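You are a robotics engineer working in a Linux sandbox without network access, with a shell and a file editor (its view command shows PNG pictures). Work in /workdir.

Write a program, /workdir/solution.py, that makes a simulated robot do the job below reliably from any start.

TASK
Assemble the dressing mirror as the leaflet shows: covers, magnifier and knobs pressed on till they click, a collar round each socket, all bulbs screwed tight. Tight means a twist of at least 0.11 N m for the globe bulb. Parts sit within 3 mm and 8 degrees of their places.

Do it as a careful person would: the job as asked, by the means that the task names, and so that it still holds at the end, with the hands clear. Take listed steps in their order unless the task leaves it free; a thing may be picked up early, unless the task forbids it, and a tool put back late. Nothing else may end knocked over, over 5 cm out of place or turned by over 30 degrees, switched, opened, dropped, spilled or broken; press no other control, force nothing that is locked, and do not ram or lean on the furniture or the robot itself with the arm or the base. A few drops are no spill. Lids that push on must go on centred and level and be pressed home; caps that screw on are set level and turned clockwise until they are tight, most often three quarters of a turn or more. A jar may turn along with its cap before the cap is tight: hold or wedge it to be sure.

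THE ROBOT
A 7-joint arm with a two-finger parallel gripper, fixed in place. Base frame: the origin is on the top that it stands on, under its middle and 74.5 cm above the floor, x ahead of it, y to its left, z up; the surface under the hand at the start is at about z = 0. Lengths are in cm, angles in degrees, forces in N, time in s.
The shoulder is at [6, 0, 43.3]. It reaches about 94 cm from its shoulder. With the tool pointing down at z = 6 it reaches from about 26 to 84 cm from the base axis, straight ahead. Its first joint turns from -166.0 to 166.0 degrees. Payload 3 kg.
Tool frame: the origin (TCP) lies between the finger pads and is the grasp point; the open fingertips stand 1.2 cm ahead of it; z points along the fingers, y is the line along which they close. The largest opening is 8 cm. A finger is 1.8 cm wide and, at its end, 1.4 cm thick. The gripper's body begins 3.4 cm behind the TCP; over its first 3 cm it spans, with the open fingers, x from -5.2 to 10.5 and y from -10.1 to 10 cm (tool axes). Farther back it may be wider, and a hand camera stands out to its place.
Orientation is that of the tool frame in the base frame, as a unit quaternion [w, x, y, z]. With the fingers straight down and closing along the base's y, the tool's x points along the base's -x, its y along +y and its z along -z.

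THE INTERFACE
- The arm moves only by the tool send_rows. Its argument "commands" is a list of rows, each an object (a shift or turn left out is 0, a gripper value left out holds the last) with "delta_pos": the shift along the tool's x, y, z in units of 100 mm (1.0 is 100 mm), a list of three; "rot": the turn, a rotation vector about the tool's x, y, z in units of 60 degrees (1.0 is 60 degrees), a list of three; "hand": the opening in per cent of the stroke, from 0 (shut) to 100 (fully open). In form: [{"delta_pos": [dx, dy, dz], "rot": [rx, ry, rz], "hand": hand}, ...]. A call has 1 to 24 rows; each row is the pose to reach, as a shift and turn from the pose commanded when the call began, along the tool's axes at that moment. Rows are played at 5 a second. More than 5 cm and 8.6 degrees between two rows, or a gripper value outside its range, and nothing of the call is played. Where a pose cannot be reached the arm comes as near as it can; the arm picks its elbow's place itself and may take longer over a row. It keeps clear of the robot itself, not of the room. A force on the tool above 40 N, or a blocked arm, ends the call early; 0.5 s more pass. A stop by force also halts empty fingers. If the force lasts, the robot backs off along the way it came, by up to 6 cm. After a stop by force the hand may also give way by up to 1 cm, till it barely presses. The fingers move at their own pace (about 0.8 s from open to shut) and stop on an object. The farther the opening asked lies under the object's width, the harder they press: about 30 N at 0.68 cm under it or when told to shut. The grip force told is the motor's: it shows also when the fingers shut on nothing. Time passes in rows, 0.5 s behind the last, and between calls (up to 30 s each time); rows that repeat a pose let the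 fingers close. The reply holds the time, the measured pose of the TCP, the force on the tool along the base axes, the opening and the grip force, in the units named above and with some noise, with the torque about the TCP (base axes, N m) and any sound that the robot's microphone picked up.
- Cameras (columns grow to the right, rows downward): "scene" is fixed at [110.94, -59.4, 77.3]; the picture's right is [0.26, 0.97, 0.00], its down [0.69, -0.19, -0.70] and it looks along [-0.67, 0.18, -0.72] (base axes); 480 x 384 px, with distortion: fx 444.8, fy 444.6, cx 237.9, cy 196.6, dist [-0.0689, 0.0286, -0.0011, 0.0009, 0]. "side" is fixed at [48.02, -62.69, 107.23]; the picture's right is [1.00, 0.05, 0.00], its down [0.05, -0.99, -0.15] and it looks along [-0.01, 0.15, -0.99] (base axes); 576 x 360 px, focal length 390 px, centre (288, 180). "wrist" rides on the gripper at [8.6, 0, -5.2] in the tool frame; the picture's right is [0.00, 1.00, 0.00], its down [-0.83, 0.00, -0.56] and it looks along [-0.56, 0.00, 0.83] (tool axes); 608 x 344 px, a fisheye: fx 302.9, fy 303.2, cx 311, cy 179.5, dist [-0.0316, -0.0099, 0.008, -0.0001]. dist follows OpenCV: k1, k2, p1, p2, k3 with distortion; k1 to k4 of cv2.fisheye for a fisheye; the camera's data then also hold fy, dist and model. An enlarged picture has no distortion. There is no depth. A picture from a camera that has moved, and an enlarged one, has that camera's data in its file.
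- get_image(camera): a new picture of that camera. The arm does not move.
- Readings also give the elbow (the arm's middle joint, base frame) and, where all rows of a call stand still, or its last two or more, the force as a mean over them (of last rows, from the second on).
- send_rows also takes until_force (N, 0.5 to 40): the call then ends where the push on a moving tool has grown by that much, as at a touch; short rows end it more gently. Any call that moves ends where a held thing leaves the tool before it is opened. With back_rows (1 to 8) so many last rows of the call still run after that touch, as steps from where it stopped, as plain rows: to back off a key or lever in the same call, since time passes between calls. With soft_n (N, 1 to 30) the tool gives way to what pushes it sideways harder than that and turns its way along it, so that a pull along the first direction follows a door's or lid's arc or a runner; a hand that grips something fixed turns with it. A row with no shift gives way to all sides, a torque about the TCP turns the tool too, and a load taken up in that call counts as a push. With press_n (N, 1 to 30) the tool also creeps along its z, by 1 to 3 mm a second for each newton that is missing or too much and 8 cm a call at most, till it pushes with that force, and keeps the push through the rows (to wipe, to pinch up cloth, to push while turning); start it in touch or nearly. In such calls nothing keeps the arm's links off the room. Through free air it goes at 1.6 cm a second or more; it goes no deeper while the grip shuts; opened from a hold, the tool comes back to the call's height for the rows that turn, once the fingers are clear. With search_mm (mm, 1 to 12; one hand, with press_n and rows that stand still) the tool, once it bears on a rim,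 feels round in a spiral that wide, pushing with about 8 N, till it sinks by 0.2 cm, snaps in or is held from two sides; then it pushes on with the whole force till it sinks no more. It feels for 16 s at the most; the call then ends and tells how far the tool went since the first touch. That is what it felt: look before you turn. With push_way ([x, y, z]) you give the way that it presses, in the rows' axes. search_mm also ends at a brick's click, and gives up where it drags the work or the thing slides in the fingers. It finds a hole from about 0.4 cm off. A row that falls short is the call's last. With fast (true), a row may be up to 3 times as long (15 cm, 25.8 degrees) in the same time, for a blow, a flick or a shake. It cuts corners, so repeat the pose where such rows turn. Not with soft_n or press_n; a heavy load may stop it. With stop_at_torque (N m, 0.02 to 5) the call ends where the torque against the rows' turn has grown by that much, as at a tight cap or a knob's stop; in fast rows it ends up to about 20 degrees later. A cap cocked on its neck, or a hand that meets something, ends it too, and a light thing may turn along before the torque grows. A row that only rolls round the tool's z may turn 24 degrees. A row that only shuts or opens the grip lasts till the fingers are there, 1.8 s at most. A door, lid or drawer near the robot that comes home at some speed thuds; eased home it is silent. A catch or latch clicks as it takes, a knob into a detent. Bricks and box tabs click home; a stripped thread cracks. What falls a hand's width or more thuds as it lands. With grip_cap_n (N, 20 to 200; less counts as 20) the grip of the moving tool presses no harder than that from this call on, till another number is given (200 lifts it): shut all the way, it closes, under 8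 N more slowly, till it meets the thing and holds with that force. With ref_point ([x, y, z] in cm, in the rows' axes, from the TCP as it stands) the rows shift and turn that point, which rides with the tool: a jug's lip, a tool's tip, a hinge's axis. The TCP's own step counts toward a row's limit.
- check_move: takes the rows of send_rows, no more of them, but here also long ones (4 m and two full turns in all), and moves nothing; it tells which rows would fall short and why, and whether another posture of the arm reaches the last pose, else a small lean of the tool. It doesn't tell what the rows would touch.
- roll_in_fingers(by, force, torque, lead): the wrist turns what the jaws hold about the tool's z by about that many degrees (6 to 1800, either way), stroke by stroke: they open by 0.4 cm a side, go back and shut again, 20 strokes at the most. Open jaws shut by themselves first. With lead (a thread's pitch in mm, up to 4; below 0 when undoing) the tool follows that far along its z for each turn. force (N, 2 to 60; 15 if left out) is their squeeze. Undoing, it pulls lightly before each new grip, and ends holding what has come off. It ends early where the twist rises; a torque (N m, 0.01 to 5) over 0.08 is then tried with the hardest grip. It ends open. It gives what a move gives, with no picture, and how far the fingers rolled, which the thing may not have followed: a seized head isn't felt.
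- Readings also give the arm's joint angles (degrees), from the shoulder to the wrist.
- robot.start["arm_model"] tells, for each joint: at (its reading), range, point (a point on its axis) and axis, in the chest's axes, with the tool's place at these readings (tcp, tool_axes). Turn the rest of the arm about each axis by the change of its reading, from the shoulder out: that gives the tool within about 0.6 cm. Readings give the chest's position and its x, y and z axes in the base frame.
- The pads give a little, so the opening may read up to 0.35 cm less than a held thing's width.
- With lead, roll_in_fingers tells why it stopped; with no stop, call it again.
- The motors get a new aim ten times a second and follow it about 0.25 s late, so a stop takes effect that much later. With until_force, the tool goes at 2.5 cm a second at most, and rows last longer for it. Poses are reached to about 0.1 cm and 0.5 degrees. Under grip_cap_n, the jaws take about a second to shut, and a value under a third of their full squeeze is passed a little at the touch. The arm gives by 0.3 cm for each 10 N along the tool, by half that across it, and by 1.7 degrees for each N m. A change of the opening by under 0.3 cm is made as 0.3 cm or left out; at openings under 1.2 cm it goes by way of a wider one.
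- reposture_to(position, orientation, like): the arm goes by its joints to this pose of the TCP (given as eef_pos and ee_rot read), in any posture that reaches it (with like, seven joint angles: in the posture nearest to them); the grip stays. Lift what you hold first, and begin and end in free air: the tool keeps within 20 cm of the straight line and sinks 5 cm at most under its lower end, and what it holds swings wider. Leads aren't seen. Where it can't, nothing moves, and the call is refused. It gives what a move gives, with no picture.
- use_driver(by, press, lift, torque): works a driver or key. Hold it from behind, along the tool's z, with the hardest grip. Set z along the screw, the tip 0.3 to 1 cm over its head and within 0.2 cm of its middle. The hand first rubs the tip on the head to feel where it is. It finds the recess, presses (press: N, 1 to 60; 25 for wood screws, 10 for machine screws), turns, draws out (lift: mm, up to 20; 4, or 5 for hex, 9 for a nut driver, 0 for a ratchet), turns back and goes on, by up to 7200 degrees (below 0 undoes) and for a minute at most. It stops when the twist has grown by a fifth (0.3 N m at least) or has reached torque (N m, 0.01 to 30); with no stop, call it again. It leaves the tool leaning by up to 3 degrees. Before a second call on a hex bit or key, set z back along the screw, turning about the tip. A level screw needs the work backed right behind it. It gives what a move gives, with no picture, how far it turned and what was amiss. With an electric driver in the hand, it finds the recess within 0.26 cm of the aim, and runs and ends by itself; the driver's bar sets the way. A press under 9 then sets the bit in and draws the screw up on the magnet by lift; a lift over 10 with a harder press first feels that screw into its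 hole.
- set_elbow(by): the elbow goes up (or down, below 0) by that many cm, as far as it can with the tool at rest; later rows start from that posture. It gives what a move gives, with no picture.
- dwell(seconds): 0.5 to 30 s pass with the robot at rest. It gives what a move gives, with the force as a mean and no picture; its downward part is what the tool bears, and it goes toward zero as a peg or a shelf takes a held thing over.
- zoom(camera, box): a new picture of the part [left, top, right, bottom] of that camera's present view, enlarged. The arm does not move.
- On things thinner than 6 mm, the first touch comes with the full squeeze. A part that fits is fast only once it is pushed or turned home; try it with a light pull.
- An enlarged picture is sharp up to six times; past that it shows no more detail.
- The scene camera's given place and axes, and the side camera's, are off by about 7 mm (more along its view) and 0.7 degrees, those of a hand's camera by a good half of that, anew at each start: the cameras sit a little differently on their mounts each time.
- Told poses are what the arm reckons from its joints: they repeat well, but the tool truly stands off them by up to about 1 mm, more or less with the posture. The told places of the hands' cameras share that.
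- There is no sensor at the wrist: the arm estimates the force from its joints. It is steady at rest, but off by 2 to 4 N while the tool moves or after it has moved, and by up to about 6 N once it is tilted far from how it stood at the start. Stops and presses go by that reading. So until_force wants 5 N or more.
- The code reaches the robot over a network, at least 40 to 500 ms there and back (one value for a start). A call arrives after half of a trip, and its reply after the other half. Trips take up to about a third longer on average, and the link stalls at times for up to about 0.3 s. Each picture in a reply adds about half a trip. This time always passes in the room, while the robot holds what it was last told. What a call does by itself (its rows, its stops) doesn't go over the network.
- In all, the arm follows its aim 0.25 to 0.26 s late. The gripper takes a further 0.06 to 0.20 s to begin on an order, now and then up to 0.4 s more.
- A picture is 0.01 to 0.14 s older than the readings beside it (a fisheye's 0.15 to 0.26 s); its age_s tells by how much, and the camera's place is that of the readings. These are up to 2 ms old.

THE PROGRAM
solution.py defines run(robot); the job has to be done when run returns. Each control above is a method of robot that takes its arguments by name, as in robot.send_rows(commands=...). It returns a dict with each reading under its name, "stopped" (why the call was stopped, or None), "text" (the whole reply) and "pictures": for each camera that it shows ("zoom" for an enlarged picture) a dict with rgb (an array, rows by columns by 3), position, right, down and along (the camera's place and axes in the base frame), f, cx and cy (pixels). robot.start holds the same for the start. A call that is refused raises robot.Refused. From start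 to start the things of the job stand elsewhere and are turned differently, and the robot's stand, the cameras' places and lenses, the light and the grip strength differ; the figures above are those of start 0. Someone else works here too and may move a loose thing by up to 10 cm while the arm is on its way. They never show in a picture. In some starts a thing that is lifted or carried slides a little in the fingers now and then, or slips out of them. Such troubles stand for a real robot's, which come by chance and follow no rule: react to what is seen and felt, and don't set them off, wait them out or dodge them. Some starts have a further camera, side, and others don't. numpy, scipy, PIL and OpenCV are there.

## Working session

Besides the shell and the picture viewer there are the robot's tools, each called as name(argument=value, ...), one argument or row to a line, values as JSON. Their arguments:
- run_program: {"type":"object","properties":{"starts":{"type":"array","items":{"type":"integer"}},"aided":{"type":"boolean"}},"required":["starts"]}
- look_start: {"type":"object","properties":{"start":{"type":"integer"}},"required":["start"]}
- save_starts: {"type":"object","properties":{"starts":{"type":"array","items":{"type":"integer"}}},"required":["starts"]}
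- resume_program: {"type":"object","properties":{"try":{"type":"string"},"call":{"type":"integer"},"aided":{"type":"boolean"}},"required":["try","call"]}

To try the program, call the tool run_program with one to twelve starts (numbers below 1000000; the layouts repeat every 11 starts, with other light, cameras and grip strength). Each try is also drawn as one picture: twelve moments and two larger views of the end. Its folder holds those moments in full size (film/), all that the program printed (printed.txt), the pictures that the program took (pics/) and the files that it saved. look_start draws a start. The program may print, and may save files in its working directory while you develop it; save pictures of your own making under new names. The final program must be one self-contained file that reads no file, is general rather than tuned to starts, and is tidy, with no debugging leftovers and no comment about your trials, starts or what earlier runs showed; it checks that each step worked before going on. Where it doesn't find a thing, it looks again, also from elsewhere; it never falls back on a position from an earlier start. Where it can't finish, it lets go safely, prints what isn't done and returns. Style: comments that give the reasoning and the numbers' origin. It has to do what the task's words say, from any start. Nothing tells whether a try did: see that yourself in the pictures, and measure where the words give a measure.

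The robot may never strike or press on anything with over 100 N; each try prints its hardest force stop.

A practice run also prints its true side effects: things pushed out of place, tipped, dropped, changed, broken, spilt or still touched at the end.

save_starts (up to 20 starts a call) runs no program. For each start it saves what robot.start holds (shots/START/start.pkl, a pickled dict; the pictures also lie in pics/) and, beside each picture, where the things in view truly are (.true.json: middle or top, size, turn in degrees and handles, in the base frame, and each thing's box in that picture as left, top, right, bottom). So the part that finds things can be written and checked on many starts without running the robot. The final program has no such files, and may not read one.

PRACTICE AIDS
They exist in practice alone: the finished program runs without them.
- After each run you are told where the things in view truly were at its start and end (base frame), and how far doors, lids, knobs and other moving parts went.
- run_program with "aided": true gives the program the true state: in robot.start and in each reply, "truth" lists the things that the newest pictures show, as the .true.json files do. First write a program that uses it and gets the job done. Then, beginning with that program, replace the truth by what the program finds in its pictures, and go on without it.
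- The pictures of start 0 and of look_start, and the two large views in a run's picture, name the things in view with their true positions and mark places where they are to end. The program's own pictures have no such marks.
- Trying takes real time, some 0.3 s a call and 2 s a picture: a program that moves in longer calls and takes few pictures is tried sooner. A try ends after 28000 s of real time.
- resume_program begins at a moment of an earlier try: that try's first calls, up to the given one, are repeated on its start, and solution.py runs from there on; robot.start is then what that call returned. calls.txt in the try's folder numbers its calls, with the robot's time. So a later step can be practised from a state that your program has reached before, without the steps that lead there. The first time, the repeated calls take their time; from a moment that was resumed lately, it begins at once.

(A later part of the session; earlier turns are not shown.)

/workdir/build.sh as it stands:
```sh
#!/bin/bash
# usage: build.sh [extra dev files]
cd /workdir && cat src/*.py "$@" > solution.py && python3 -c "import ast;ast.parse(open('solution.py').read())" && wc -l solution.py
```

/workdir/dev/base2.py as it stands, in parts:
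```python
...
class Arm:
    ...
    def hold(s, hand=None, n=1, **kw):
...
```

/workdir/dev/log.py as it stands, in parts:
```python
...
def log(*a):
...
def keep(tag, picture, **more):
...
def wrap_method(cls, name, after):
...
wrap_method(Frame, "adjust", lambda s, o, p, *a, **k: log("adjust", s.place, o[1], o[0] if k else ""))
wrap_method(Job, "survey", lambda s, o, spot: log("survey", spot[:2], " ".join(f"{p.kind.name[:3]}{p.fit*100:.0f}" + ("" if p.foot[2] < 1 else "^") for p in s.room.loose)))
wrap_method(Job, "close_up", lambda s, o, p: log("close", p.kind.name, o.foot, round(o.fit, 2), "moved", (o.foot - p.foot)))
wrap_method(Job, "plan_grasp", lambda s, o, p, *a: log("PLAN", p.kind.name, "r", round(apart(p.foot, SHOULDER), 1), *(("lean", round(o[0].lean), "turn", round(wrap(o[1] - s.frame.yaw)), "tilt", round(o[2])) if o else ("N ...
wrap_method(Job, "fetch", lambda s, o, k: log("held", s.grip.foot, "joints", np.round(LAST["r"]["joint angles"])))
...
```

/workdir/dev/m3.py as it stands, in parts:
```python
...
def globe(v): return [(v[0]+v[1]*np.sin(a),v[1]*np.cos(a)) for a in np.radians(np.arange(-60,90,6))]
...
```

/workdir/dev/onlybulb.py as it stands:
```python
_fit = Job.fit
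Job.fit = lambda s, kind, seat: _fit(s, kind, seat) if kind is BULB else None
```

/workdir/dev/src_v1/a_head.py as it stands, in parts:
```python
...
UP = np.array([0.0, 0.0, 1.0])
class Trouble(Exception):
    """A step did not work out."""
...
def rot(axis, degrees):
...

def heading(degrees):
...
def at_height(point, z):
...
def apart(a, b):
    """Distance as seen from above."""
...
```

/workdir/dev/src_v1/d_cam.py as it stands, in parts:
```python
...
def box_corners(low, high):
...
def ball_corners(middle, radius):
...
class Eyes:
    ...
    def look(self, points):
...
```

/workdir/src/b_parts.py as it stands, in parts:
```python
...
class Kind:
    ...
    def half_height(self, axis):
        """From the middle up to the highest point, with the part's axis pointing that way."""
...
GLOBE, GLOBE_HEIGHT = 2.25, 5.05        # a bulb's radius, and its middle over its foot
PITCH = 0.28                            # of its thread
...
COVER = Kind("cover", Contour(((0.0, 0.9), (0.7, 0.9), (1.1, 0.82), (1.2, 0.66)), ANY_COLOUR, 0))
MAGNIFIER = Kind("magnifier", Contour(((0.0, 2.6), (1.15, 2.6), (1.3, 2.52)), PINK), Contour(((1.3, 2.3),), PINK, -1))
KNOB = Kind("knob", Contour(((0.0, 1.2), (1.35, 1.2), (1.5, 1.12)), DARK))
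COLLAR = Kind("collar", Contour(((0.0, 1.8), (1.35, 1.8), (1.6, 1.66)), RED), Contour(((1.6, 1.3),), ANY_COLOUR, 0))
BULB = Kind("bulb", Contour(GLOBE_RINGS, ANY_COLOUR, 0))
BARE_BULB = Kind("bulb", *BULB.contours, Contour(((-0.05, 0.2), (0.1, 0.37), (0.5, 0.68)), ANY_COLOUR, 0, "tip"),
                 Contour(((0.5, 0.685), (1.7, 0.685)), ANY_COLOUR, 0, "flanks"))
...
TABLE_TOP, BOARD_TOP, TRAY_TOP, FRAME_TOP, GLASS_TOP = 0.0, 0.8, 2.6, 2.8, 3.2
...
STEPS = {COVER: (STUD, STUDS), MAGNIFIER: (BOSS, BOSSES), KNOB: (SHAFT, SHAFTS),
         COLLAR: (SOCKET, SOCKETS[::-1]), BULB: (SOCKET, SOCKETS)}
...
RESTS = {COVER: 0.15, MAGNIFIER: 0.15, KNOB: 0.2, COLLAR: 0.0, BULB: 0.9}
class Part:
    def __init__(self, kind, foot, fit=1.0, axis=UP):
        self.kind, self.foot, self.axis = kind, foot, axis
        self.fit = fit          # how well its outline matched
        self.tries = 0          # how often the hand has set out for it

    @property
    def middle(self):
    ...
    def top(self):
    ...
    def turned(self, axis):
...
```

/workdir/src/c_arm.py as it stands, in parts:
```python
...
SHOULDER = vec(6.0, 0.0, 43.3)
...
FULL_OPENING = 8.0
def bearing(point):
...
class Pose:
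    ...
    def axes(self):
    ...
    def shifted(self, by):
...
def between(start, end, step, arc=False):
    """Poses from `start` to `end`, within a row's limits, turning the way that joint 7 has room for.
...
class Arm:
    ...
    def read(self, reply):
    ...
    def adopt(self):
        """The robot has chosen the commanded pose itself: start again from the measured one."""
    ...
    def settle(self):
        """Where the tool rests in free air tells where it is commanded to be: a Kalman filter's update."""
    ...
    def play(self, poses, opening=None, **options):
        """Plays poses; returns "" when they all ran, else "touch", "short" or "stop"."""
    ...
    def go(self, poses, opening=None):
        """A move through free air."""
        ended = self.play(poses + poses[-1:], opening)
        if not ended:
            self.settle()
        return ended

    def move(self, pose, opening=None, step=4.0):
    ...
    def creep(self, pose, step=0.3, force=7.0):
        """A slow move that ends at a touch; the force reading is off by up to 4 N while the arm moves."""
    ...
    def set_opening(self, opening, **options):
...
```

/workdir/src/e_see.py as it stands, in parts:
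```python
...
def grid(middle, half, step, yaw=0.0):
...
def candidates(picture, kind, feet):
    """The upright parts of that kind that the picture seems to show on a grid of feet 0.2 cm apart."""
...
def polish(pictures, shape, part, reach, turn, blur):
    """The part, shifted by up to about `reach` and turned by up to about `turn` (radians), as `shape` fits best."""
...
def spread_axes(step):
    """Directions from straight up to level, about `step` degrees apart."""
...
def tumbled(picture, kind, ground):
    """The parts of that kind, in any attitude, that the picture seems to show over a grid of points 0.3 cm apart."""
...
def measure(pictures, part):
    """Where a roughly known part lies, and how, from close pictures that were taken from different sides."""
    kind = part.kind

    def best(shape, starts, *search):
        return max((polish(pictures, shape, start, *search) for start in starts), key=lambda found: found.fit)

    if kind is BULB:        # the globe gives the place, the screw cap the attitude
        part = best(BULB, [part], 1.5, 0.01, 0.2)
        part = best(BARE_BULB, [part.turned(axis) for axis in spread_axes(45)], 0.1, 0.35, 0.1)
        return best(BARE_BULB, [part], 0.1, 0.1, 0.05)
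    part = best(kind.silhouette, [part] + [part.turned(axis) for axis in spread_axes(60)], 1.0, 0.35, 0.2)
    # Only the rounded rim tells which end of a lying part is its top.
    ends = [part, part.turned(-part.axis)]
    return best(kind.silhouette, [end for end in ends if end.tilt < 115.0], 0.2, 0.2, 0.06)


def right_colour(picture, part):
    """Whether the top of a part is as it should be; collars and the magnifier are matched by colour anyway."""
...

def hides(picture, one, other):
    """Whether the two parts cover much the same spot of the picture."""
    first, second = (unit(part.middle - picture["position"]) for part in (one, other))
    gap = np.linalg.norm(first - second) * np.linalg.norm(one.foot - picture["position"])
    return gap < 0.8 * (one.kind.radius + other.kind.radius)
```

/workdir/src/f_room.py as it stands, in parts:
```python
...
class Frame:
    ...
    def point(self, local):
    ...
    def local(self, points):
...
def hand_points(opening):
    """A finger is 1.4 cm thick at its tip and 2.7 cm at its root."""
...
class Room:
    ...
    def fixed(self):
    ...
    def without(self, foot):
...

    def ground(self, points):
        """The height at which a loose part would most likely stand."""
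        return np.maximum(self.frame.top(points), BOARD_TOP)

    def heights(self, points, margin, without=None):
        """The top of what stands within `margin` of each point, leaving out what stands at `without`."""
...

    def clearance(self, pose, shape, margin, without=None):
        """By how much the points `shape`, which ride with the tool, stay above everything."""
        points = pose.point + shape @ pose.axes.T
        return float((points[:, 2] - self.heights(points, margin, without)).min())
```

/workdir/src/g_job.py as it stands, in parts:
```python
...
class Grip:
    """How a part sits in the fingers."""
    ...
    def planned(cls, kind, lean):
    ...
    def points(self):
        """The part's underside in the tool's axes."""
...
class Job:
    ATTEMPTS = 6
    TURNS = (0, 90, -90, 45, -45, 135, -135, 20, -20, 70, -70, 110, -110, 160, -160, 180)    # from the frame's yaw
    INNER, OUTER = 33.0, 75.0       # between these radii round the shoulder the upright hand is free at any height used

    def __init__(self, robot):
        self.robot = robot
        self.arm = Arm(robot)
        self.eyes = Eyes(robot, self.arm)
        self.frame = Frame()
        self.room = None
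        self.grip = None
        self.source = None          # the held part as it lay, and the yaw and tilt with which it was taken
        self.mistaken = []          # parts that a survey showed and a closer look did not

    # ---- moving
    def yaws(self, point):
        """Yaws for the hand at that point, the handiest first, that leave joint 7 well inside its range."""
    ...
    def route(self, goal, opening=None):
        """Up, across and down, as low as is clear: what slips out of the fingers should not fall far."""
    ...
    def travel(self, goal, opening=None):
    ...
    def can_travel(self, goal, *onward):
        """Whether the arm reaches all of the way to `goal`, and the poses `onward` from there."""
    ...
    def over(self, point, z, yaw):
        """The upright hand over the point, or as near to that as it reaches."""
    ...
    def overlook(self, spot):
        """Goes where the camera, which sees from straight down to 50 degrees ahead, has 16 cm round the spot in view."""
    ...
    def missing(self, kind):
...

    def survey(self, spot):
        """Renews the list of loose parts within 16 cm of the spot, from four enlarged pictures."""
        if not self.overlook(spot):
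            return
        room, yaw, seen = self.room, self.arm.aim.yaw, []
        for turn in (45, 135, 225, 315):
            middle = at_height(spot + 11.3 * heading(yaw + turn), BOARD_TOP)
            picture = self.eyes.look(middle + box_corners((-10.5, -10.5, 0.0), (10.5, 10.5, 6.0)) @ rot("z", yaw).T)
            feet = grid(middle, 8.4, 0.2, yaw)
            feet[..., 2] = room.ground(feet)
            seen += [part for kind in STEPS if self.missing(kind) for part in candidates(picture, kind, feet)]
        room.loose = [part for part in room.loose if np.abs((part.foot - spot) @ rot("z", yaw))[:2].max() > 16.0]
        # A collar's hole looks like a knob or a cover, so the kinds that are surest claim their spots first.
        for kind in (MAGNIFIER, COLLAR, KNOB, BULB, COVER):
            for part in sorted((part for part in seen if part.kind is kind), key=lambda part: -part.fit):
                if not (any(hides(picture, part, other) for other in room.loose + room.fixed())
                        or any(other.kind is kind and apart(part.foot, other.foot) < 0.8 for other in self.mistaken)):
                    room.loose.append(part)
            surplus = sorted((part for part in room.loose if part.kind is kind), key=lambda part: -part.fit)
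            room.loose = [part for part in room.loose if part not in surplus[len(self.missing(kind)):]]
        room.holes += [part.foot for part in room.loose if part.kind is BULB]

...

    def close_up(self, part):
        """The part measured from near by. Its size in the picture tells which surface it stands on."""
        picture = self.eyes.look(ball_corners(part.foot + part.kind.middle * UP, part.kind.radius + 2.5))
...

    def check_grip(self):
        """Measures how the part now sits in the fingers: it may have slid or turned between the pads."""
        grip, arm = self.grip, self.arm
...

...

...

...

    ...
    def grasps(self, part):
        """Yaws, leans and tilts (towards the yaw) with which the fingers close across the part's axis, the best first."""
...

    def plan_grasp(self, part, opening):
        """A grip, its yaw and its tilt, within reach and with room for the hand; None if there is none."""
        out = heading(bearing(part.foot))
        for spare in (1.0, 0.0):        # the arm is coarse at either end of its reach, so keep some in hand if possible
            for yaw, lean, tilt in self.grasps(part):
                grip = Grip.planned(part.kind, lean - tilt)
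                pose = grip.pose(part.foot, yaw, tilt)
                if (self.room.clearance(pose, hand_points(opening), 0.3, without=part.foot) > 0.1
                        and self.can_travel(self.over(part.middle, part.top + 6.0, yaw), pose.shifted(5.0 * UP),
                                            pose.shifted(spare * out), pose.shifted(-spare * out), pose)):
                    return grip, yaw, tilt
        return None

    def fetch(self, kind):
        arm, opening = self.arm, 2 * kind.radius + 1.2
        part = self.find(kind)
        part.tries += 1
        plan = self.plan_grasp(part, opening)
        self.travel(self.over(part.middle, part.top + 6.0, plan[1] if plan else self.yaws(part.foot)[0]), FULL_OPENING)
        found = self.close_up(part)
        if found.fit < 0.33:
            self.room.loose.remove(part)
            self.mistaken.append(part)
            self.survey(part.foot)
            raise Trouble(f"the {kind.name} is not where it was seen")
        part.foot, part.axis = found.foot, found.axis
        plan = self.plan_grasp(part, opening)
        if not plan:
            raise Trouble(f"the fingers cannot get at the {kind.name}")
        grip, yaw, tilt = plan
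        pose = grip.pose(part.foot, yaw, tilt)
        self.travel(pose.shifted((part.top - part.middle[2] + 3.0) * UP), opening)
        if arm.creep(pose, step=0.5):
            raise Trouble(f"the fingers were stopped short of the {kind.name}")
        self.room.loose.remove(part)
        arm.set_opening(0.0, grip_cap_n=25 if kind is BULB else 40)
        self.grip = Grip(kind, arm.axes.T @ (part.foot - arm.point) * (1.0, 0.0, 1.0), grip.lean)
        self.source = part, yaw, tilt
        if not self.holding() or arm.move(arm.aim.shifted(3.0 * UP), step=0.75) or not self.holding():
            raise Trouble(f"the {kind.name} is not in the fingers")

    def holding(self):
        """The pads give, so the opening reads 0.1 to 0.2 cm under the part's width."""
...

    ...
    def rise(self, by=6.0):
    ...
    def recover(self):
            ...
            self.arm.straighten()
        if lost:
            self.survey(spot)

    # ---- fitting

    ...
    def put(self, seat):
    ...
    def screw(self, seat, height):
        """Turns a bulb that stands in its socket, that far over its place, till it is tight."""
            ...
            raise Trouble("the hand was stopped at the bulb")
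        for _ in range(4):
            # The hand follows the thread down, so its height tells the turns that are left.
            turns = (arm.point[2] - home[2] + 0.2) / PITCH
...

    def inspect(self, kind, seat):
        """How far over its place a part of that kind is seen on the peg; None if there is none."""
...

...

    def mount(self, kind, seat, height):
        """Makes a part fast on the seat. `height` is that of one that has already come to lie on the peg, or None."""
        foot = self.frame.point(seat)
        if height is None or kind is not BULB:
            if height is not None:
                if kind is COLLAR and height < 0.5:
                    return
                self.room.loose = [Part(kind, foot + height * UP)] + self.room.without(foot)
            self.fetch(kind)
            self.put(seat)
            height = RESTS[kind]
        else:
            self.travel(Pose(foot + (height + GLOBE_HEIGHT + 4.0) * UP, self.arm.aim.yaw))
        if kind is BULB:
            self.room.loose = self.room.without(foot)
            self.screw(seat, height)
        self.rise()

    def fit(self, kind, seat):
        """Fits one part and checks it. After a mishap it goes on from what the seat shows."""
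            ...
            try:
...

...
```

View /workdir/pics/w3.png

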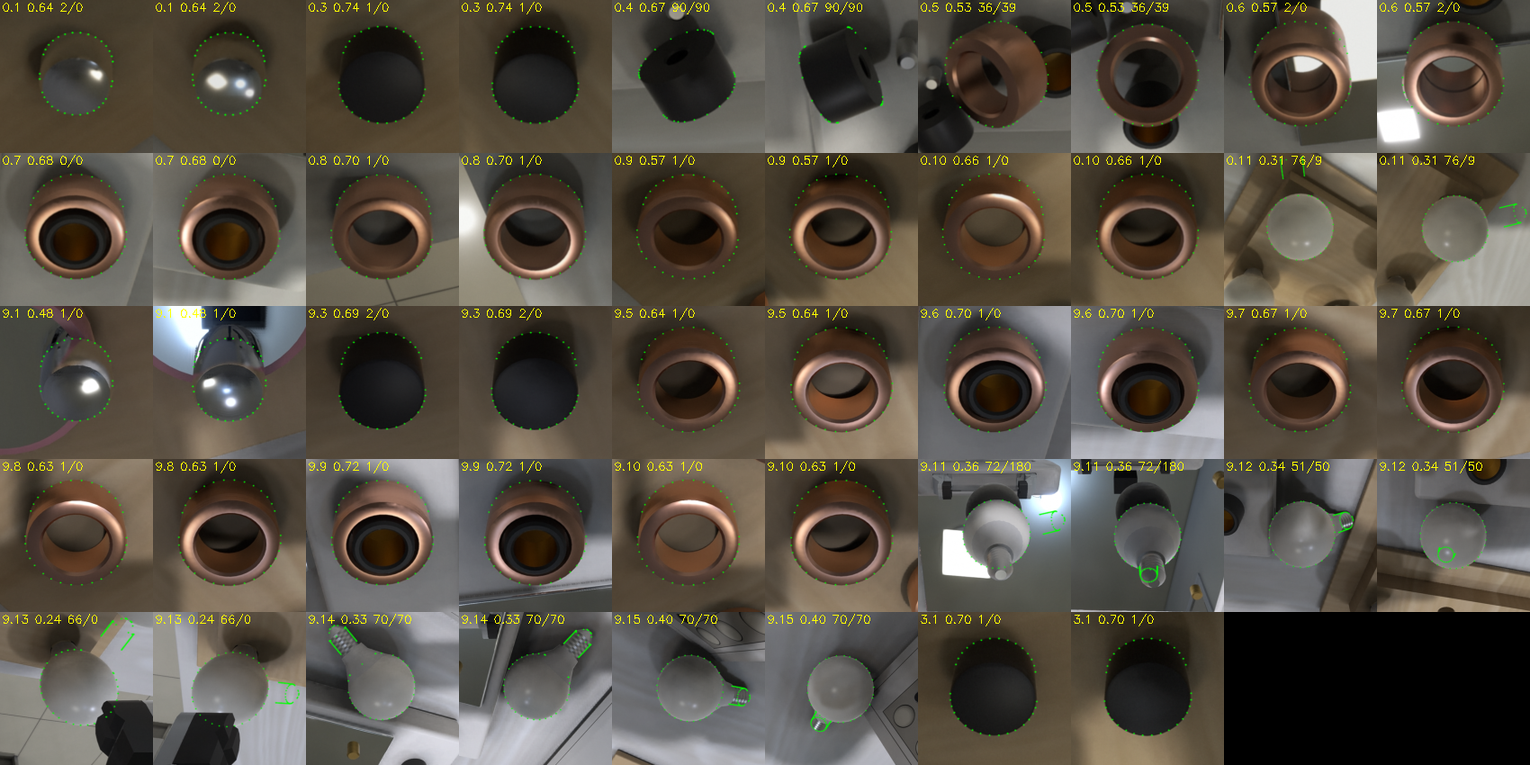

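```bash
cd /workdir && python3 - <<'E'
def sub(p,old,new):
    s=open(p).read(); assert s.count(old)==1,(p,old,s.count(old)); open(p,'w').write(s.replace(old,new))
# arm
sub('src/c_arm.py','''        """A move through free air."""
        ended = self.play(poses + poses[-1:], opening)
        if not ended:
            self.settle()
        return ended
''','''        """A move through free air. Where the commanded pose was not well known, a second one makes up for that."""
        goal = poses[-1]
        for _ in range(2):
            ended = self.play(poses + [goal], opening)
            if ended:
                return ended
            self.settle()
            if np.linalg.norm(self.aim.point - goal.point) < 0.1:
                break
            poses = between(self.aim, goal, 0.5)
        return ""
''')
# parts
sub('src/b_parts.py','''        self.tries = 0          # how often the hand has set out for it
''','''        self.tries = 0          # how often the hand has set out for it
        self.stray = False      # whether it may have fallen to where it lies
''')
# see
sub('src/e_see.py','''        part = best(BULB, [part], 1.5, 0.01, 0.2)
        part = best(BARE_BULB, [part.turned(axis) for axis in spread_axes(45)], 0.1, 0.35, 0.1)
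        return best(BARE_BULB, [part], 0.1, 0.1, 0.05)
''','''        globe = best(BULB, [best(BULB, [part.turned(UP)], 1.5, 0.01, 0.2)], 0.2, 0.01, 0.05)
        if abs(globe.foot[2] - BOARD_TOP) < 0.3:        # only one that stands in the tray is at this height
            return globe.turned(UP)
        part = best(BARE_BULB, [globe.turned(axis) for axis in spread_axes(45)], 0.1, 0.35, 0.1)
        part = best(BARE_BULB, [part], 0.1, 0.1, 0.05)
        return Part(BULB, part.foot, globe.fit, part.axis)
''')
sub('src/e_see.py','''    return best(kind.silhouette, [end for end in ends if end.tilt < 115.0], 0.2, 0.2, 0.06)
''','''    part = best(kind.silhouette, [end for end in ends if end.tilt < 115.0], 0.2, 0.2, 0.06)
    return part if part.tilt > 5.0 else part.turned(UP)
''')
sub('src/e_see.py','''def hides(picture, one, other):
    """Whether the two parts cover much the same spot of the picture."""''','''def hides(picture, one, other, share):
    """Whether the two parts' middles show nearer to each other than that share of their radii."""''')
sub('src/e_see.py','return gap < 0.8 * (one','return gap < share * (one')
# room
sub('src/f_room.py','''    def ground(self, points):''','''    def lookalikes(self, part):
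        """The known things that could be mistaken for the part; collars and the magnifier have their own colours."""
        return [other for other in self.loose + self.fixed()
                if other is not part and (other.kind is part.kind or part.kind not in (COLLAR, MAGNIFIER))]

    def ground(self, points):''')
sub('src/f_room.py','''    def clearance(self, pose, shape, margin, without=None):''','''    def clearance(self, pose, shape, margin, without=None, floor=TABLE_TOP):''')
sub('src/f_room.py','''(points[:, 2] - self.heights(points, margin, without)).min())''','''(points[:, 2] - np.maximum(self.heights(points, margin, without), floor)).min())''')
# job
p='src/g_job.py'; s=open(p).read()
s=s.replace("ATTEMPTS = 6","ATTEMPTS = 8")
s=s.replace('''        self.mistaken = []          # parts that a survey showed and a closer look did not
''','''        self.spare = None           # a free spot, from which a part has been taken
        self.dropped = False        # whether anything has slipped out of the fingers yet
        self.mistaken = []          # parts that a survey showed and a closer look did not
''')
old=s[s.index("    def survey(self, spot):"):s.index("    def close_up(self, part):")]
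new='''    def loose(self, kind):
        return [part for part in self.room.loose if part.kind is kind]

    def ruled_out(self, part):
        return any(other.kind is part.kind and apart(part.middle, other.middle) < 0.8 for other in self.mistaken)

    def survey(self, spot):
        """Renews the list of loose parts within 16 cm of the spot, from four enlarged pictures."""
        if not self.overlook(spot):
            return
        room, yaw, views, seen = self.room, self.arm.aim.yaw, [], []
        for turn in (45, 135, 225, 315):
            middle = at_height(spot + 11.3 * heading(yaw + turn), BOARD_TOP)
            picture = self.eyes.look(middle + box_corners((-10.5, -10.5, 0.0), (10.5, 10.5, 6.0)) @ rot("z", yaw).T)
            views.append((picture, middle))
            feet = room.ground(grid(middle, 8.4, 0.2, yaw))
            seen += [part for kind in STEPS if self.missing(kind) for part in candidates(picture, kind, feet)]
        before = room.loose
        room.loose = [part for part in before if np.abs((part.foot - spot) @ rot("z", yaw))[:2].max() > 16.0]
        # A collar's hole looks like a knob or a cover, so the kinds that are surest claim their spots first.
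        for kind in (MAGNIFIER, COLLAR, KNOB, BULB, COVER):
            for part in sorted((part for part in seen if part.kind is kind), key=lambda part: -part.fit):
                if not (self.ruled_out(part) or any(hides(picture, part, other, 0.8) for other in room.loose + room.fixed())):
                    same = [other for other in before if other.kind is kind and apart(other.foot, part.foot) < 0.4]
                    part.tries, part.stray = (same[0].tries, same[0].stray) if same else (0, self.dropped)
                    room.loose.append(part)
            surplus = sorted(self.loose(kind), key=lambda part: -part.fit)[len(self.missing(kind)):]
            room.loose = [part for part in room.loose if part not in surplus]
        room.holes += [part.foot for part in self.loose(BULB) if not part.stray]
        for kind in STEPS:
            if self.dropped and len(self.loose(kind)) < len(self.missing(kind)):
                self.hunt(kind, [(picture, room.ground(grid(middle, 8.4, 0.3, yaw))) for picture, middle in views])

    def hunt(self, kind, views):
        """Adds the likeliest fallen part of that kind to the loose ones; `views` are pictures and the ground in them."""
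        guesses = [(part, picture) for picture, ground in views for part in tumbled(picture, kind, ground)
                   if not any(hides(picture, part, other, 0.4) for other in self.room.lookalikes(part))]
        parts = []
        for guess, picture in sorted(guesses, key=lambda pair: -pair[0].fit)[:8]:
            part = polish([picture], kind.silhouette, guess, 0.4, 0.3, 0.1)
            if part.fit > 0.4 and right_colour(picture, part) and not self.ruled_out(part):
                part.stray = True
                parts.append(part)
        self.room.loose += sorted(parts, key=lambda part: -part.fit)[:1]

    def find(self, kind):
        """The next loose part of that kind to be taken."""
        # Fallen parts go first, as they may lie on others. Small parts go from the frame outwards, so that none is
        # carried over the rest; bulbs from the robot outwards, so that a leaning hand has room behind it.
        end, first = (1.0, SHOULDER) if kind is BULB else (-1.0, self.frame.place)
        spots = [self.frame.point((end * x, y, 0.0))
                 for x, y in ((30, -12), (30, 12), (0, 0), (48, 0), (0, -24), (30, -30), (-28, 0), (0, 22))]
        for index, spot in enumerate(spots + [None]):
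            if len(self.loose(kind)) >= (len(self.missing(kind)) if index < 2 else 1):
                return min(self.loose(kind), key=lambda part: (part.tries // 2, not part.stray, apart(part.foot, first)))
            if spot is not None:
                self.survey(spot)
        self.mistaken = []
        raise Trouble(f"no loose {kind.name} is to be seen")

'''
s=s.replace(old,new)
s=s.replace('''    def check_grip(self):''','''    def examine(self, part):
        """A stray part measured from two sides, as it may lie in any way and at any height."""
        pictures, first = [], self.arm.aim.yaw
        for turn in (0.0, 90.0, -90.0):
            pose = self.over(part.middle, part.top + 7.0, first + turn)
            if not pictures or len(pictures) < 2 and self.can_travel(pose):
                self.travel(pose)
                pictures.append(self.eyes.look(ball_corners(part.middle, part.kind.radius + part.kind.height / 2 + 2.5)))
        found = measure(pictures, part)
        if any(np.linalg.norm(found.middle - other.middle) < 1.0 for other in self.room.lookalikes(part)):
            found.fit = 0.0
        return found

    def check_grip(self):''')
old=s[s.index("    def plan_grasp(self, part, opening):"):s.index("    def holding(self):")]
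new='''    def plan_grasp(self, part, opening):
        """A grip, its yaw and its tilt, within reach and with room for the hand; None if there is none."""
        out, options = heading(bearing(part.foot)), self.grasps(part)
        floor = part.middle[2] - part.kind.half_height(-part.axis)
        failed = max(part.tries - 1, 0)     # what has not worked goes to the end of the list
        for spare in (1.0, 0.0):            # the arm is coarse at either end of its reach, so keep some in hand if possible
            for yaw, lean, tilt in options[failed:] + options[:failed]:
                grip = Grip.planned(part.kind, lean - tilt)
                pose = grip.pose(part.foot, yaw, tilt)
                if (self.room.clearance(pose, hand_points(opening), 0.3, part.foot, floor) > 0.1
                        and self.can_travel(self.over(part.middle, part.top + 6.0, yaw), pose.shifted(5.0 * UP),
                                            pose.shifted(spare * out), pose.shifted(-spare * out), pose)):
                    return grip, yaw, tilt
        return None

    def approach(self, kind, opening):
        """Goes over the next part of that kind and measures it. Returns it with the plan for its grasp."""
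        part = self.find(kind)
        part.tries += 1
        plan = self.plan_grasp(part, opening)
        self.travel(self.over(part.middle, part.top + 6.0, plan[1] if plan else self.yaws(part.foot)[0]), FULL_OPENING)
        found = self.examine(part) if part.stray else self.close_up(part)
        if found.fit < 0.33:
            self.room.loose.remove(part)
            self.mistaken.append(part)
            self.survey(part.foot)
            raise Trouble(f"the {kind.name} is not where it was seen")
        part.foot, part.axis = found.foot, found.axis
        plan = self.plan_grasp(part, opening)
        if not plan:
            raise Trouble(f"the fingers cannot get at the {kind.name}")
        return part, *plan

    def fetch(self, kind):
        arm, opening = self.arm, 2 * kind.radius + 1.2
        part, grip, yaw, tilt = self.approach(kind, opening)
        pose = grip.pose(part.foot, yaw, tilt)
        self.travel(pose.shifted((part.top - part.middle[2] + 3.0) * UP), opening)
        # Beside the board a fingertip may land on its edge; that leaves enough of the part to hold.
        if arm.creep(pose, step=0.5) and np.linalg.norm(arm.point - pose.point) > 0.45:
            raise Trouble(f"the fingers were stopped short of the {kind.name}")
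        self.room.loose.remove(part)
        arm.set_opening(0.0, grip_cap_n=25 if kind is BULB else 40)
        self.grip = Grip(kind, arm.axes.T @ (part.foot - arm.point) * (1.0, 0.0, 1.0), grip.lean)
        self.source = part, yaw, tilt
        if not part.stray and part.foot[2] <= BOARD_TOP:
            self.spare = part.foot
        if not self.holding() or arm.move(arm.aim.shifted(3.0 * UP), step=0.75) or not self.holding():
            raise Trouble(f"the {kind.name} is not in the fingers")
        if tilt and kind is not BULB:
            self.source = self.standing_place() or self.source
            raise Trouble(f"the {kind.name} has to be stood up first")

    def standing_place(self):
        """Where and how to set the held part down as upright as the hand can lean; from there it tips onto its foot."""
        part = Part(self.grip.kind, self.spare)
        part.stray = True
        tilt = np.clip(self.grip.lean, -25.0, 40.0) - self.grip.lean    # farther, the hand would meet the board
        for turn in self.TURNS:
            pose = self.grip.pose(part.foot, bearing(part.foot) + turn, tilt)
            if (self.room.clearance(pose, hand_points(2 * part.kind.radius + 1.0), 0.5) > 0.0
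                    and self.can_travel(pose.shifted(4.5 * UP), pose)):
                return part, pose.yaw, tilt
        return None

'''
s=s.replace(old,new)
s=s.replace('''        if lost:
            self.survey(spot)
''','''        if lost:
            self.dropped = True
            self.survey(spot)
''')
old=s[s.index("        for _ in range(4):\n            # The hand follows"):s.index("    def inspect(")]
new='''        left = 360.0 * (height / PITCH + 1.0)       # with a turn to spare
        while left > 30.0:
            # The torque asked is well over the 0.11 N m needed, because its reading is only good to 0.08.
            reply = arm.read(self.robot.roll_in_fingers(by=min(left, 1800.0), force=15, torque=0.3, lead=10 * PITCH))
            arm.adopt()
            if "torque asked" in (reply["stopped"] or ""):
                return
            left -= max(abs(reply["fingers rolled"]), 360.0)
        raise Trouble("the bulb does not get tight")

'''
s=s.replace(old,new)
old=s[s.index("    def mount(self"):s.index("    def fit(self")]
new='''    def mount(self, kind, seat, height):
        """Makes a part fast on the seat. `height` is that of one that has already come to lie on the peg, or None."""
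        foot = self.frame.point(seat)
        if height is not None:
            self.room.loose = self.room.without(foot)
            if kind is BULB:
                self.travel(Pose(foot + (height + GLOBE_HEIGHT + 4.0) * UP, self.arm.aim.yaw))
                self.screw(seat, height)
                return self.rise()
            if kind is COLLAR and height < 0.5:
                return None
        self.fetch(kind, None if height is None else Part(kind, foot + height * UP))
        self.put(seat)
        if kind is BULB:
            self.screw(seat, RESTS[BULB])
        return self.rise()

'''
s=s.replace(old,new)
open(p,'w').write(s)
sub('src/f_room.py','''        """The height at which a loose part would most likely stand."""
        return np.maximum(self.frame.top(points), BOARD_TOP)''','''        """The points at the height at which a loose part would most likely stand there."""
        return np.dstack([points[..., :2], np.maximum(self.frame.top(points), BOARD_TOP)])''')
E
grep -n "roll " runs/016_start12/log.txt | head -3 | cut -c1-330; ls runs/016_start12; head -c 600 runs/016_start12/calls.txt
```

```text
156: 545.4 #288     roll {'by': np.float64(1388.5714285714294), 'force': 15, 'torque': 0.3, 'lead': 2.8000000000000003} p [ 29.7  -31.79   7.74] F [0.6 0.3 0.7] w 6.55 ff 0.0  the twist at the wrist rose to the torque asked for  fingers rolled: 1053.0 | strokes: 8
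169: 655.7 #310     roll {'by': np.float64(1439.9999999999998), 'force': 15, 'torque': 0.3, 'lead': 2.8000000000000003} p [ 29.28 -39.5    7.94] F [ 0.6 -2.7  1. ] w 6.55 ff 0.0  the twist at the wrist rose to the torque asked for  fingers rolled: 1059.0 | strokes: 8
182: 767.5 #332     roll {'by': np.float64(1504.2857142857151), 'force': 15, 'torque': 0.3, 'lead': 2.8000000000000003} p [ 28.82 -47.23   7.93] F [ 1.6 -1.4 -0.3] w 6.55 ff 0.1  the twist at the wrist rose to the torque asked for  fingers rolled: 1059.0 | strokes: 8
calls.txt
film
film.png
kept.pkl
log.txt
pics
printed.txt
solution.py
1 1.1 s send_rows
2 8.6 s send_rows
3 8.9 s check_move
4 11.3 s send_rows
5 11.5 s zoom
6 13.0 s zoom
7 13.4 s check_move
8 17.6 s send_rows
9 17.9 s zoom
10 18.3 s check_move
11 22.5 s send_rows
12 22.7 s zoom
13 23.1 s check_move
14 27.3 s send_rows
15 27.6 s zoom
16 28.0 s check_move
17 32.2 s send_rows
18 32.4 s zoom
19 34.5 s check_move
20 38.1 s send_rows
21 38.4 s zoom
22 39.3 s zoom
23 40.2 s zoom
24 41.1 s zoom
25 42.0 s check_move
26 47.2 s send_rows
27 47.4 s zoom
28 48.4 s zoom
29 49.4 s zoom
30 50.5 s zoom
31 51.5 s check_move
32 54.5 s send_rows
33 54.7 s zoom
34 55.3 s check_mov
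```

```bash
cd /workdir && python3 - <<'E'
p='src/g_job.py'; s=open(p).read()
old=s[s.index("        left = 360.0 * (height / PITCH"):s.index("    def inspect(")]
new='''        for _ in range(4):
            # The hand follows the thread down, so its height tells the turns that are left; one is to spare.
            turns = (arm.point[2] - home[2]) / PITCH + 1.0
            if turns < 0.2:
                break
            # The torque asked is well over the 0.11 N m needed, because its reading is only good to 0.08.
            reply = arm.read(self.robot.roll_in_fingers(by=min(360 * turns, 1800), force=15, torque=0.3, lead=10 * PITCH))
            arm.adopt()
            if "torque asked" in (reply["stopped"] or ""):
                return
        raise Trouble("the bulb does not get tight")

'''
s=s.replace(old,new)
old=s[s.index("    def mount(self"):s.index("    def fit(self")]
new='''    def mount(self, kind, seat, height):
        """Makes a part fast on the seat. `height` is that of one that has already come to lie on the peg, or None."""
        foot = self.frame.point(seat)
        if height is None:
            self.fetch(self.find(kind))
            self.put(seat)
            height = RESTS[kind]
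        else:
            self.room.loose = self.room.without(foot)
            if kind is BULB:
                self.travel(Pose(foot + (height + GLOBE_HEIGHT + 4.0) * UP, self.arm.aim.yaw))
            elif kind is not COLLAR or height >= 0.5:
                self.room.loose.append(Part(kind, foot + height * UP))
                self.fetch(self.room.loose[-1])
                self.put(seat)
        if kind is BULB:
            self.screw(seat, height)
        self.rise()

'''
s=s.replace(old,new)
s=s.replace('''    def approach(self, kind, opening):
        """Goes over the next part of that kind and measures it. Returns it with the plan for its grasp."""
        part = self.find(kind)
        part.tries += 1
''','''    def approach(self, part, opening):
        """Goes over the part and measures it. Returns the plan for its grasp."""
        kind = part.kind
        part.tries += 1
''').replace("        return part, *plan\n","        return plan\n")
s=s.replace('''    def fetch(self, kind):
        arm, opening = self.arm, 2 * kind.radius + 1.2
        part, grip, yaw, tilt = self.approach(kind, opening)
''','''    def fetch(self, part):
        arm, kind, opening = self.arm, part.kind, 2 * part.kind.radius + 1.2
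        grip, yaw, tilt = self.approach(part, opening)
''')
open(p,'w').write(s)
p='dev/log.py'; s=open(p).read()
s=s.replace('''wrap_method(Job, "plan_grasp"''','''wrap_method(Job, "examine", lambda s, o, p: log("examine", p.kind.name, o.foot, "fit", round(o.fit, 2), "tilt", round(o.tilt), "moved", (o.middle - p.middle)))
wrap_method(Job, "hunt", lambda s, o, k, v: log("hunt", k.name, [(p.middle, round(p.fit, 2), round(p.tilt)) for p in s.loose(k) if p.stray]))
wrap_method(Job, "standing_place", lambda s, o: log("standing", s.grip.lean, o and (o[0].foot, round(o[1]), round(o[2]))))
_measure = measure
def measure(pictures, part):
    found = _measure(pictures, part)
    for p in pictures: keep("measure", p, kind=part.kind.name, foot=found.foot, axis=found.axis, fit=found.fit, guess=part.foot, guess_axis=part.axis)
    return found
wrap_method(Job, "plan_grasp"''')
s=s.replace('''("" if p.foot[2] < 1 else "^")''','''("" if p.foot[2] < 1 else "^") + "?" * p.stray''')
open(p,'w').write(s)
E
cat > dev/slip.py <<'E'


# ---- development: opens the fingers on the way, once for each seat, to exercise the recovery
SLIP = dict(random=None, armed=False, kinds=(COVER, MAGNIFIER, KNOB, COLLAR), share=0.7)
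_fit = Job.fit
def fit(self, kind, seat):
    if SLIP["random"] is None: SLIP["random"] = np.random.default_rng(int(abs(self.eyes.error[0]) * 1e6))
    SLIP["armed"] = kind in SLIP["kinds"] and SLIP["random"].random() < SLIP["share"]
    _fit(self, kind, seat)
Job.fit = fit
_travel = Job.travel
def travel(self, goal, opening=None):
    if not (SLIP["armed"] and self.holding()): return _travel(self, goal, opening)
    SLIP["armed"] = False
    poses = self.route(goal); cut = int(SLIP["random"].integers(0, len(poses)))
    if cut + 2 > 24:
        self.arm.go(poses[:cut - 10]); poses = poses[cut - 10:]; cut = 10
    rows = self.arm.rows(poses[:cut + 2])
    for row in rows[cut:]: row["hand"] = 100.0 * min((2 * self.grip.kind.radius + 0.8) / 8, 1)
    self.arm.read(self.robot.send_rows(commands=rows)); self.arm.adopt()
    log("FORCED DROP", self.grip.kind.name, self.frame.local(self.arm.point))
    raise Trouble("forced drop")
Job.travel = travel
E
cat dev/nobulb.py; ./build.sh dev/log.py dev/slip.py dev/nobulb.py
```

```text
_fit = Job.fit
Job.fit = lambda s, kind, seat: None if kind is BULB else _fit(s, kind, seat)
1388 solution.py
```

run_program(
  starts=[0,3,6,9],
  aided=true,
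)

```text
start 0: the program ran to its end; ended at 57 s after 30 calls; force stops 0; side effects: none; picture: runs/017_start0/film.png
truly, at the start (base frame, cm): dressing mirror frame middle [43.2, -38.5, 2.3], turned 0.0 degrees; socket collar middle [8.5, -36.3, 1.6], turned 0.0 degrees; socket collar middle [16.0, -36.3, 1.6], turned 0.0 degrees; socket collar middle [23.5, -36.3, 1.6], turned 0.0 degrees; socket collar middle [8.5, -29.7, 1.6], turned 0.0 degrees; socket collar middle [16.0, -29.7, 1.6], turned 0.0 degrees; socket collar middle [23.5, -29.7, 1.6], turned 0.0 degrees; globe bulb middle [65.5, -45.9, 4.5], turned -13.0 degrees; globe bulb middle [75.2, -48.0, 4.5], turned -13.0 degrees; globe bulb middle [67.2, -38.1, 4.5], turned -13.0 degrees; globe bulb middle [77.0, -40.2, 4.5], turned -13.0 degrees; globe bulb middle [68.9, -30.3, 4.5], turned -13.0 degrees; globe bulb middle [78.7, -32.4, 4.5], turned -13.0 degrees; dimmer knob middle [7.0, -42.7, 1.6], turned 0.0 degrees; dimmer knob middle [12.5, -42.7, 1.6], turned 0.0 degrees; screw cover middle [9.0, -48.0, 1.4], turned 0.0 degrees
truly, at the end (base frame, cm): dressing mirror frame middle [43.2, -38.5, 2.3], turned 0.0 degrees; socket collar middle [8.5, -36.3, 1.6], turned 0.0 degrees; socket collar middle [16.0, -36.3, 1.6], turned 0.0 degrees; socket collar middle [23.5, -36.3, 1.6], turned 0.0 degrees; socket collar middle [8.5, -29.7, 1.6], turned 0.0 degrees; socket collar middle [16.0, -29.7, 1.6], turned 0.0 degrees; socket collar middle [23.5, -29.7, 1.6], turned 0.0 degrees; globe bulb middle [65.5, -45.9, 4.5], turned -13.0 degrees; globe bulb middle [75.2, -48.0, 4.5], turned -13.0 degrees; globe bulb middle [67.2, -38.1, 4.5], turned -13.0 degrees;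 globe bulb middle [77.0, -40.2, 4.5], turned -13.0 degrees; globe bulb middle [68.9, -30.3, 4.5], turned -13.0 degrees; globe bulb middle [78.7, -32.4, 4.5], turned -13.0 degrees; dimmer knob middle [7.0, -42.7, 1.6], turned 0.0 degrees; dimmer knob middle [12.5, -42.7, 1.6], turned 0.0 degrees; screw cover middle [9.0, -48.0, 1.4], turned 0.0 degrees
Traceback (most recent call last):
  File "solution.py", line 1359, in run
    _run(Spy(robot))
    ~~~~^^^^^^^^^^^^
  File "solution.py", line 1284, in run
    stage()
    ~~~~~^^
  File "solution.py", line 1277, in assemble
    self.fit(kind, seat)
    ~~~~~~~~^^^^^^^^^^^^
  File "solution.py", line 1388, in <lambda>
    Job.fit = lambda s, kind, seat: None if kind is BULB else _fit(s, kind, seat)
                                                              ~~~~^^^^^^^^^^^^^^^
  File "solution.py", line 1372, in fit
    _fit(self, kind, seat)
    ~~~~^^^^^^^^^^^^^^^^^^
  File "solution.py", line 1372, in fit
    _fit(self, kind, seat)
    ~~~~^^^^^^^^^^^^^^^^^^
  File "solution.py", line 1372, in fit
    _fit(self, kind, seat)
    ~~~~^^^^^^^^^^^^^^^^^^
RecursionError: maximum recursion depth exceeded

real 62 sim 52.2

start 3: the program ran to its end; ended at 44 s after 31 calls; force stops 0; side effects: none; picture: runs/017_start3/film.png
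truly, at the start (base frame, cm): dressing mirror frame middle [51.0, 18.9, 2.3], turned 48.0 degrees; socket collar middle [31.0, -11.4, 1.6], turned 43.0 degrees; socket collar middle [36.5, -6.3, 1.6], turned 43.0 degrees; socket collar middle [42.0, -1.2, 1.6], turned 43.0 degrees; socket collar middle [26.5, -6.6, 1.6], turned 43.0 degrees; socket collar middle [32.0, -1.5, 1.6], turned 43.0 degrees; socket collar middle [37.5, 3.6, 1.6], turned 43.0 degrees; globe bulb middle [75.3, 24.3, 4.5], turned 47.0 degrees; globe bulb middle [82.1, 31.7, 4.5], turned 47.0 degrees; globe bulb middle [69.4, 29.8, 4.5], turned 47.0 degrees; globe bulb middle [76.2, 37.1, 4.5], turned 47.0 degrees; globe bulb middle [63.5, 35.2, 4.5], turned 47.0 degrees; globe bulb middle [70.3, 42.5, 4.5], turned 47.0 degrees; dimmer knob middle [34.3, -17.2, 1.6], turned 43.0 degrees; dimmer knob middle [38.3, -13.4, 1.6], turned 43.0 degrees; screw cover middle [39.3, -19.7, 1.4], turned 43.0 degrees
truly, at the end (base frame, cm): dressing mirror frame middle [51.0, 18.9, 2.3], turned 48.0 degrees; socket collar middle [31.0, -11.4, 1.6], turned 43.0 degrees; socket collar middle [36.5, -6.3, 1.6], turned 43.0 degrees; socket collar middle [42.0, -1.2, 1.6], turned 43.0 degrees; socket collar middle [26.5, -6.6, 1.6], turned 43.0 degrees; socket collar middle [32.0, -1.5, 1.6], turned 43.0 degrees; socket collar middle [37.5, 3.6, 1.6], turned 43.0 degrees; globe bulb middle [75.3, 24.3, 4.5], turned 47.0 degrees; globe bulb middle [82.1, 31.7, 4.5], turned 47.0 degrees; globe bulb middle [69.4, 29.8, 4.5], turned 47.0 degrees; globe bulb middle [76.2, 37.1, 4.5], turned 47.0 degrees; globe bulb middle [63.5, 35.2, 4.5], turned 47.0 degrees; globe bulb middle [70.3, 42.5, 4.5], turned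 47.0 degrees; dimmer knob middle [34.3, -17.2, 1.6], turned 43.0 degrees; dimmer knob middle [38.3, -13.4, 1.6], turned 43.0 degrees; screw cover middle [39.3, -19.7, 1.4], turned 43.0 degrees
Traceback (most recent call last):
  File "solution.py", line 1359, in run
    _run(Spy(robot))
    ~~~~^^^^^^^^^^^^
  File "solution.py", line 1284, in run
    stage()
    ~~~~~^^
  File "solution.py", line 1277, in assemble
    self.fit(kind, seat)
    ~~~~~~~~^^^^^^^^^^^^
  File "solution.py", line 1388, in <lambda>
    Job.fit = lambda s, kind, seat: None if kind is BULB else _fit(s, kind, seat)
                                                              ~~~~^^^^^^^^^^^^^^^
  File "solution.py", line 1372, in fit
    _fit(self, kind, seat)
    ~~~~^^^^^^^^^^^^^^^^^^
  File "solution.py", line 1372, in fit
    _fit(self, kind, seat)
    ~~~~^^^^^^^^^^^^^^^^^^
  File "solution.py", line 1372, in fit
    _fit(self, kind, seat)
    ~~~~^^^^^^^^^^^^^^^^^^
RecursionError: maximum recursion depth exceeded

real 59 sim 41.4

start 6: the program ran to its end; ended at 44 s after 30 calls; force stops 0; side effects: none; picture: runs/017_start6/film.png
truly, at the start (base frame, cm): dressing mirror frame middle [44.6, -33.3, 2.3], turned 6.0 degrees; socket collar middle [8.5, -31.3, 1.6], turned 0.0 degrees; socket collar middle [16.0, -31.3, 1.6], turned 0.0 degrees; socket collar middle [23.5, -31.3, 1.6], turned 0.0 degrees; socket collar middle [8.5, -24.7, 1.6], turned 0.0 degrees; socket collar middle [16.0, -24.7, 1.6], turned 0.0 degrees; socket collar middle [23.5, -24.7, 1.6], turned 0.0 degrees; globe bulb middle [71.8, -43.7, 4.5], turned 12.0 degrees; globe bulb middle [81.6, -41.7, 4.5], turned 12.0 degrees; globe bulb middle [70.2, -35.8, 4.5], turned 12.0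 degrees; globe bulb middle [80.0, -33.9, 4.5], turned 12.0 degrees; globe bulb middle [68.6, -28.0, 4.5], turned 12.0 degrees; globe bulb middle [78.4, -26.0, 4.5], turned 12.0 degrees; dimmer knob middle [7.0, -37.7, 1.6], turned 0.0 degrees; dimmer knob middle [12.5, -37.7, 1.6], turned 0.0 degrees; screw cover middle [9.0, -43.0, 1.4], turned 0.0 degrees
truly, at the end (base frame, cm): dressing mirror frame middle [44.6, -33.3, 2.3], turned 6.0 degrees; socket collar middle [8.5, -31.3, 1.6], turned 0.0 degrees; socket collar middle [16.0, -31.3, 1.6], turned 0.0 degrees; socket collar middle [23.5, -31.3, 1.6], turned 0.0 degrees; socket collar middle [8.5, -24.7, 1.6], turned 0.0 degrees; socket collar middle [16.0, -24.7, 1.6], turned 0.0 degrees; socket collar middle [23.5, -24.7, 1.6], turned 0.0 degrees; globe bulb middle [71.8, -43.7, 4.5], turned 12.0 degrees; globe bulb middle [81.6, -41.7, 4.5], turned 12.0 degrees; globe bulb middle [70.2, -35.8, 4.5], turned 12.0 degrees; globe bulb middle [80.0, -33.9, 4.5], turned 12.0 degrees; globe bulb middle [68.6, -28.0, 4.5], turned 12.0 degrees; globe bulb middle [78.4, -26.0, 4.5], turned 12.0 degrees; dimmer knob middle [7.0, -37.7, 1.6], turned 0.0 degrees; dimmer knob middle [12.5, -37.7, 1.6], turned 0.0 degrees; screw cover middle [9.0, -43.0, 1.4], turned 0.0 degrees
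Traceback (most recent call last):
  File "solution.py", line 1359, in run
    _run(Spy(robot))
    ~~~~^^^^^^^^^^^^
  File "solution.py", line 1284, in run
    stage()
    ~~~~~^^
  File "solution.py", line 1277, in assemble
    self.fit(kind, seat)
    ~~~~~~~~^^^^^^^^^^^^
  File "solution.py", line 1388, in <lambda>
    Job.fit = lambda s, kind, seat: None if kind is BULB else _fit(s, kind, seat)
                                                              ~~~~^^^^^^^^^^^^^^^
  File "solution.py", line 1372, in fit
    _fit(self, kind, seat)
    ~~~~^^^^^^^^^^^^^^^^^^
  File "solution.py", line 1372, in fit
    _fit(self, kind, seat)
    ~~~~^^^^^^^^^^^^^^^^^^
  File "solution.py", line 1372, in fit
    _fit(self, kind, seat)
    ~~~~^^^^^^^^^^^^^^^^^^
RecursionError: maximum recursion depth exceeded

real 56 sim 41.5

start 9: the program ran to its end; ended at 43 s after 30 calls; force stops 0; side effects: none; picture: runs/017_start9/film.png
truly, at the start (base frame, cm): dressing mirror frame middle [43.8, -31.1, 2.3], turned 4.0 degrees; socket collar middle [8.5, -31.3, 1.6], turned 0.0 degrees; socket collar middle [16.0, -31.3, 1.6], turned 0.0 degrees; socket collar middle [23.5, -31.3, 1.6], turned 0.0 degrees; socket collar middle [8.5, -24.7, 1.6], turned 0.0 degrees; socket collar middle [16.0, -24.7, 1.6], turned 0.0 degrees; socket collar middle [23.5, -24.7, 1.6], turned 0.0 degrees; globe bulb middle [68.2, -45.8, 4.5], turned -3.0 degrees; globe bulb middle [78.2, -46.4, 4.5], turned -3.0 degrees; globe bulb middle [68.7, -37.8, 4.5], turned -3.0 degrees; globe bulb middle [78.6, -38.4, 4.5], turned -3.0 degrees; globe bulb middle [69.1, -29.8, 4.5], turned -3.0 degrees; globe bulb middle [79.1, -30.5, 4.5], turned -3.0 degrees; dimmer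 knob middle [7.0, -37.7, 1.6], turned 0.0 degrees; dimmer knob middle [12.5, -37.7, 1.6], turned 0.0 degrees; screw cover middle [9.0, -43.0, 1.4], turned 0.0 degrees
truly, at the end (base frame, cm): dressing mirror frame middle [43.8, -31.1, 2.3], turned 4.0 degrees; socket collar middle [8.5, -31.3, 1.6], turned 0.0 degrees; socket collar middle [16.0, -31.3, 1.6], turned 0.0 degrees; socket collar middle [23.5, -31.3, 1.6], turned 0.0 degrees; socket collar middle [8.5, -24.7, 1.6], turned 0.0 degrees; socket collar middle [16.0, -24.7, 1.6], turned 0.0 degrees; socket collar middle [23.5, -24.7, 1.6], turned 0.0 degrees; globe bulb middle [68.2, -45.8, 4.5], turned -3.0 degrees; globe bulb middle [78.2, -46.4, 4.5], turned -3.0 degrees; globe bulb middle [68.7, -37.8, 4.5], turned -3.0 degrees; globe bulb middle [78.6, -38.4, 4.5], turned -3.0 degrees; globe bulb middle [69.1, -29.8, 4.5], turned -3.0 degrees; globe bulb middle [79.1, -30.5, 4.5], turned -3.0 degrees; dimmer knob middle [7.0, -37.7, 1.6], turned 0.0 degrees; dimmer knob middle [12.5, -37.7, 1.6], turned 0.0 degrees; screw cover middle [9.0, -43.0, 1.4], turned 0.0 degrees
Traceback (most recent call last):
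  File "solution.py", line 1359, in run
    _run(Spy(robot))
    ~~~~^^^^^^^^^^^^
  File "solution.py", line 1284, in run
    stage()
    ~~~~~^^
  File "solution.py", line 1277, in assemble
    self.fit(kind, seat)
    ~~~~~~~~^^^^^^^^^^^^
  File "solution.py", line 1388, in <lambda>
    Job.fit = lambda s, kind, seat: None if kind is BULB else _fit(s, kind, seat)
                                                              ~~~~^^^^^^^^^^^^^^^
  File "solution.py", line 1372, in fit
    _fit(self, kind, seat)
    ~~~~^^^^^^^^^^^^^^^^^^
  File "solution.py", line 1372, in fit
    _fit(self, kind, seat)
    ~~~~^^^^^^^^^^^^^^^^^^
  File "solution.py", line 1372, in fit
    _fit(self, kind, seat)
    ~~~~^^^^^^^^^^^^^^^^^^
RecursionError: maximum recursion depth exceeded

real 55 sim 40.6
```

```bash
cd /workdir && sed -i 's/_fit\b/_fit_nb/g' dev/nobulb.py && sed -i 's/_fit\b/_fit_ob/g' dev/onlybulb.py && cat dev/nobulb.py dev/onlybulb.py && ./build.sh dev/log.py dev/slip.py dev/nobulb.py
```

```text
_fit_nb = Job.fit
Job.fit = lambda s, kind, seat: None if kind is BULB else _fit_nb(s, kind, seat)
_fit_ob = Job.fit
Job.fit = lambda s, kind, seat: _fit_ob(s, kind, seat) if kind is BULB else None
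1388 solution.py
```

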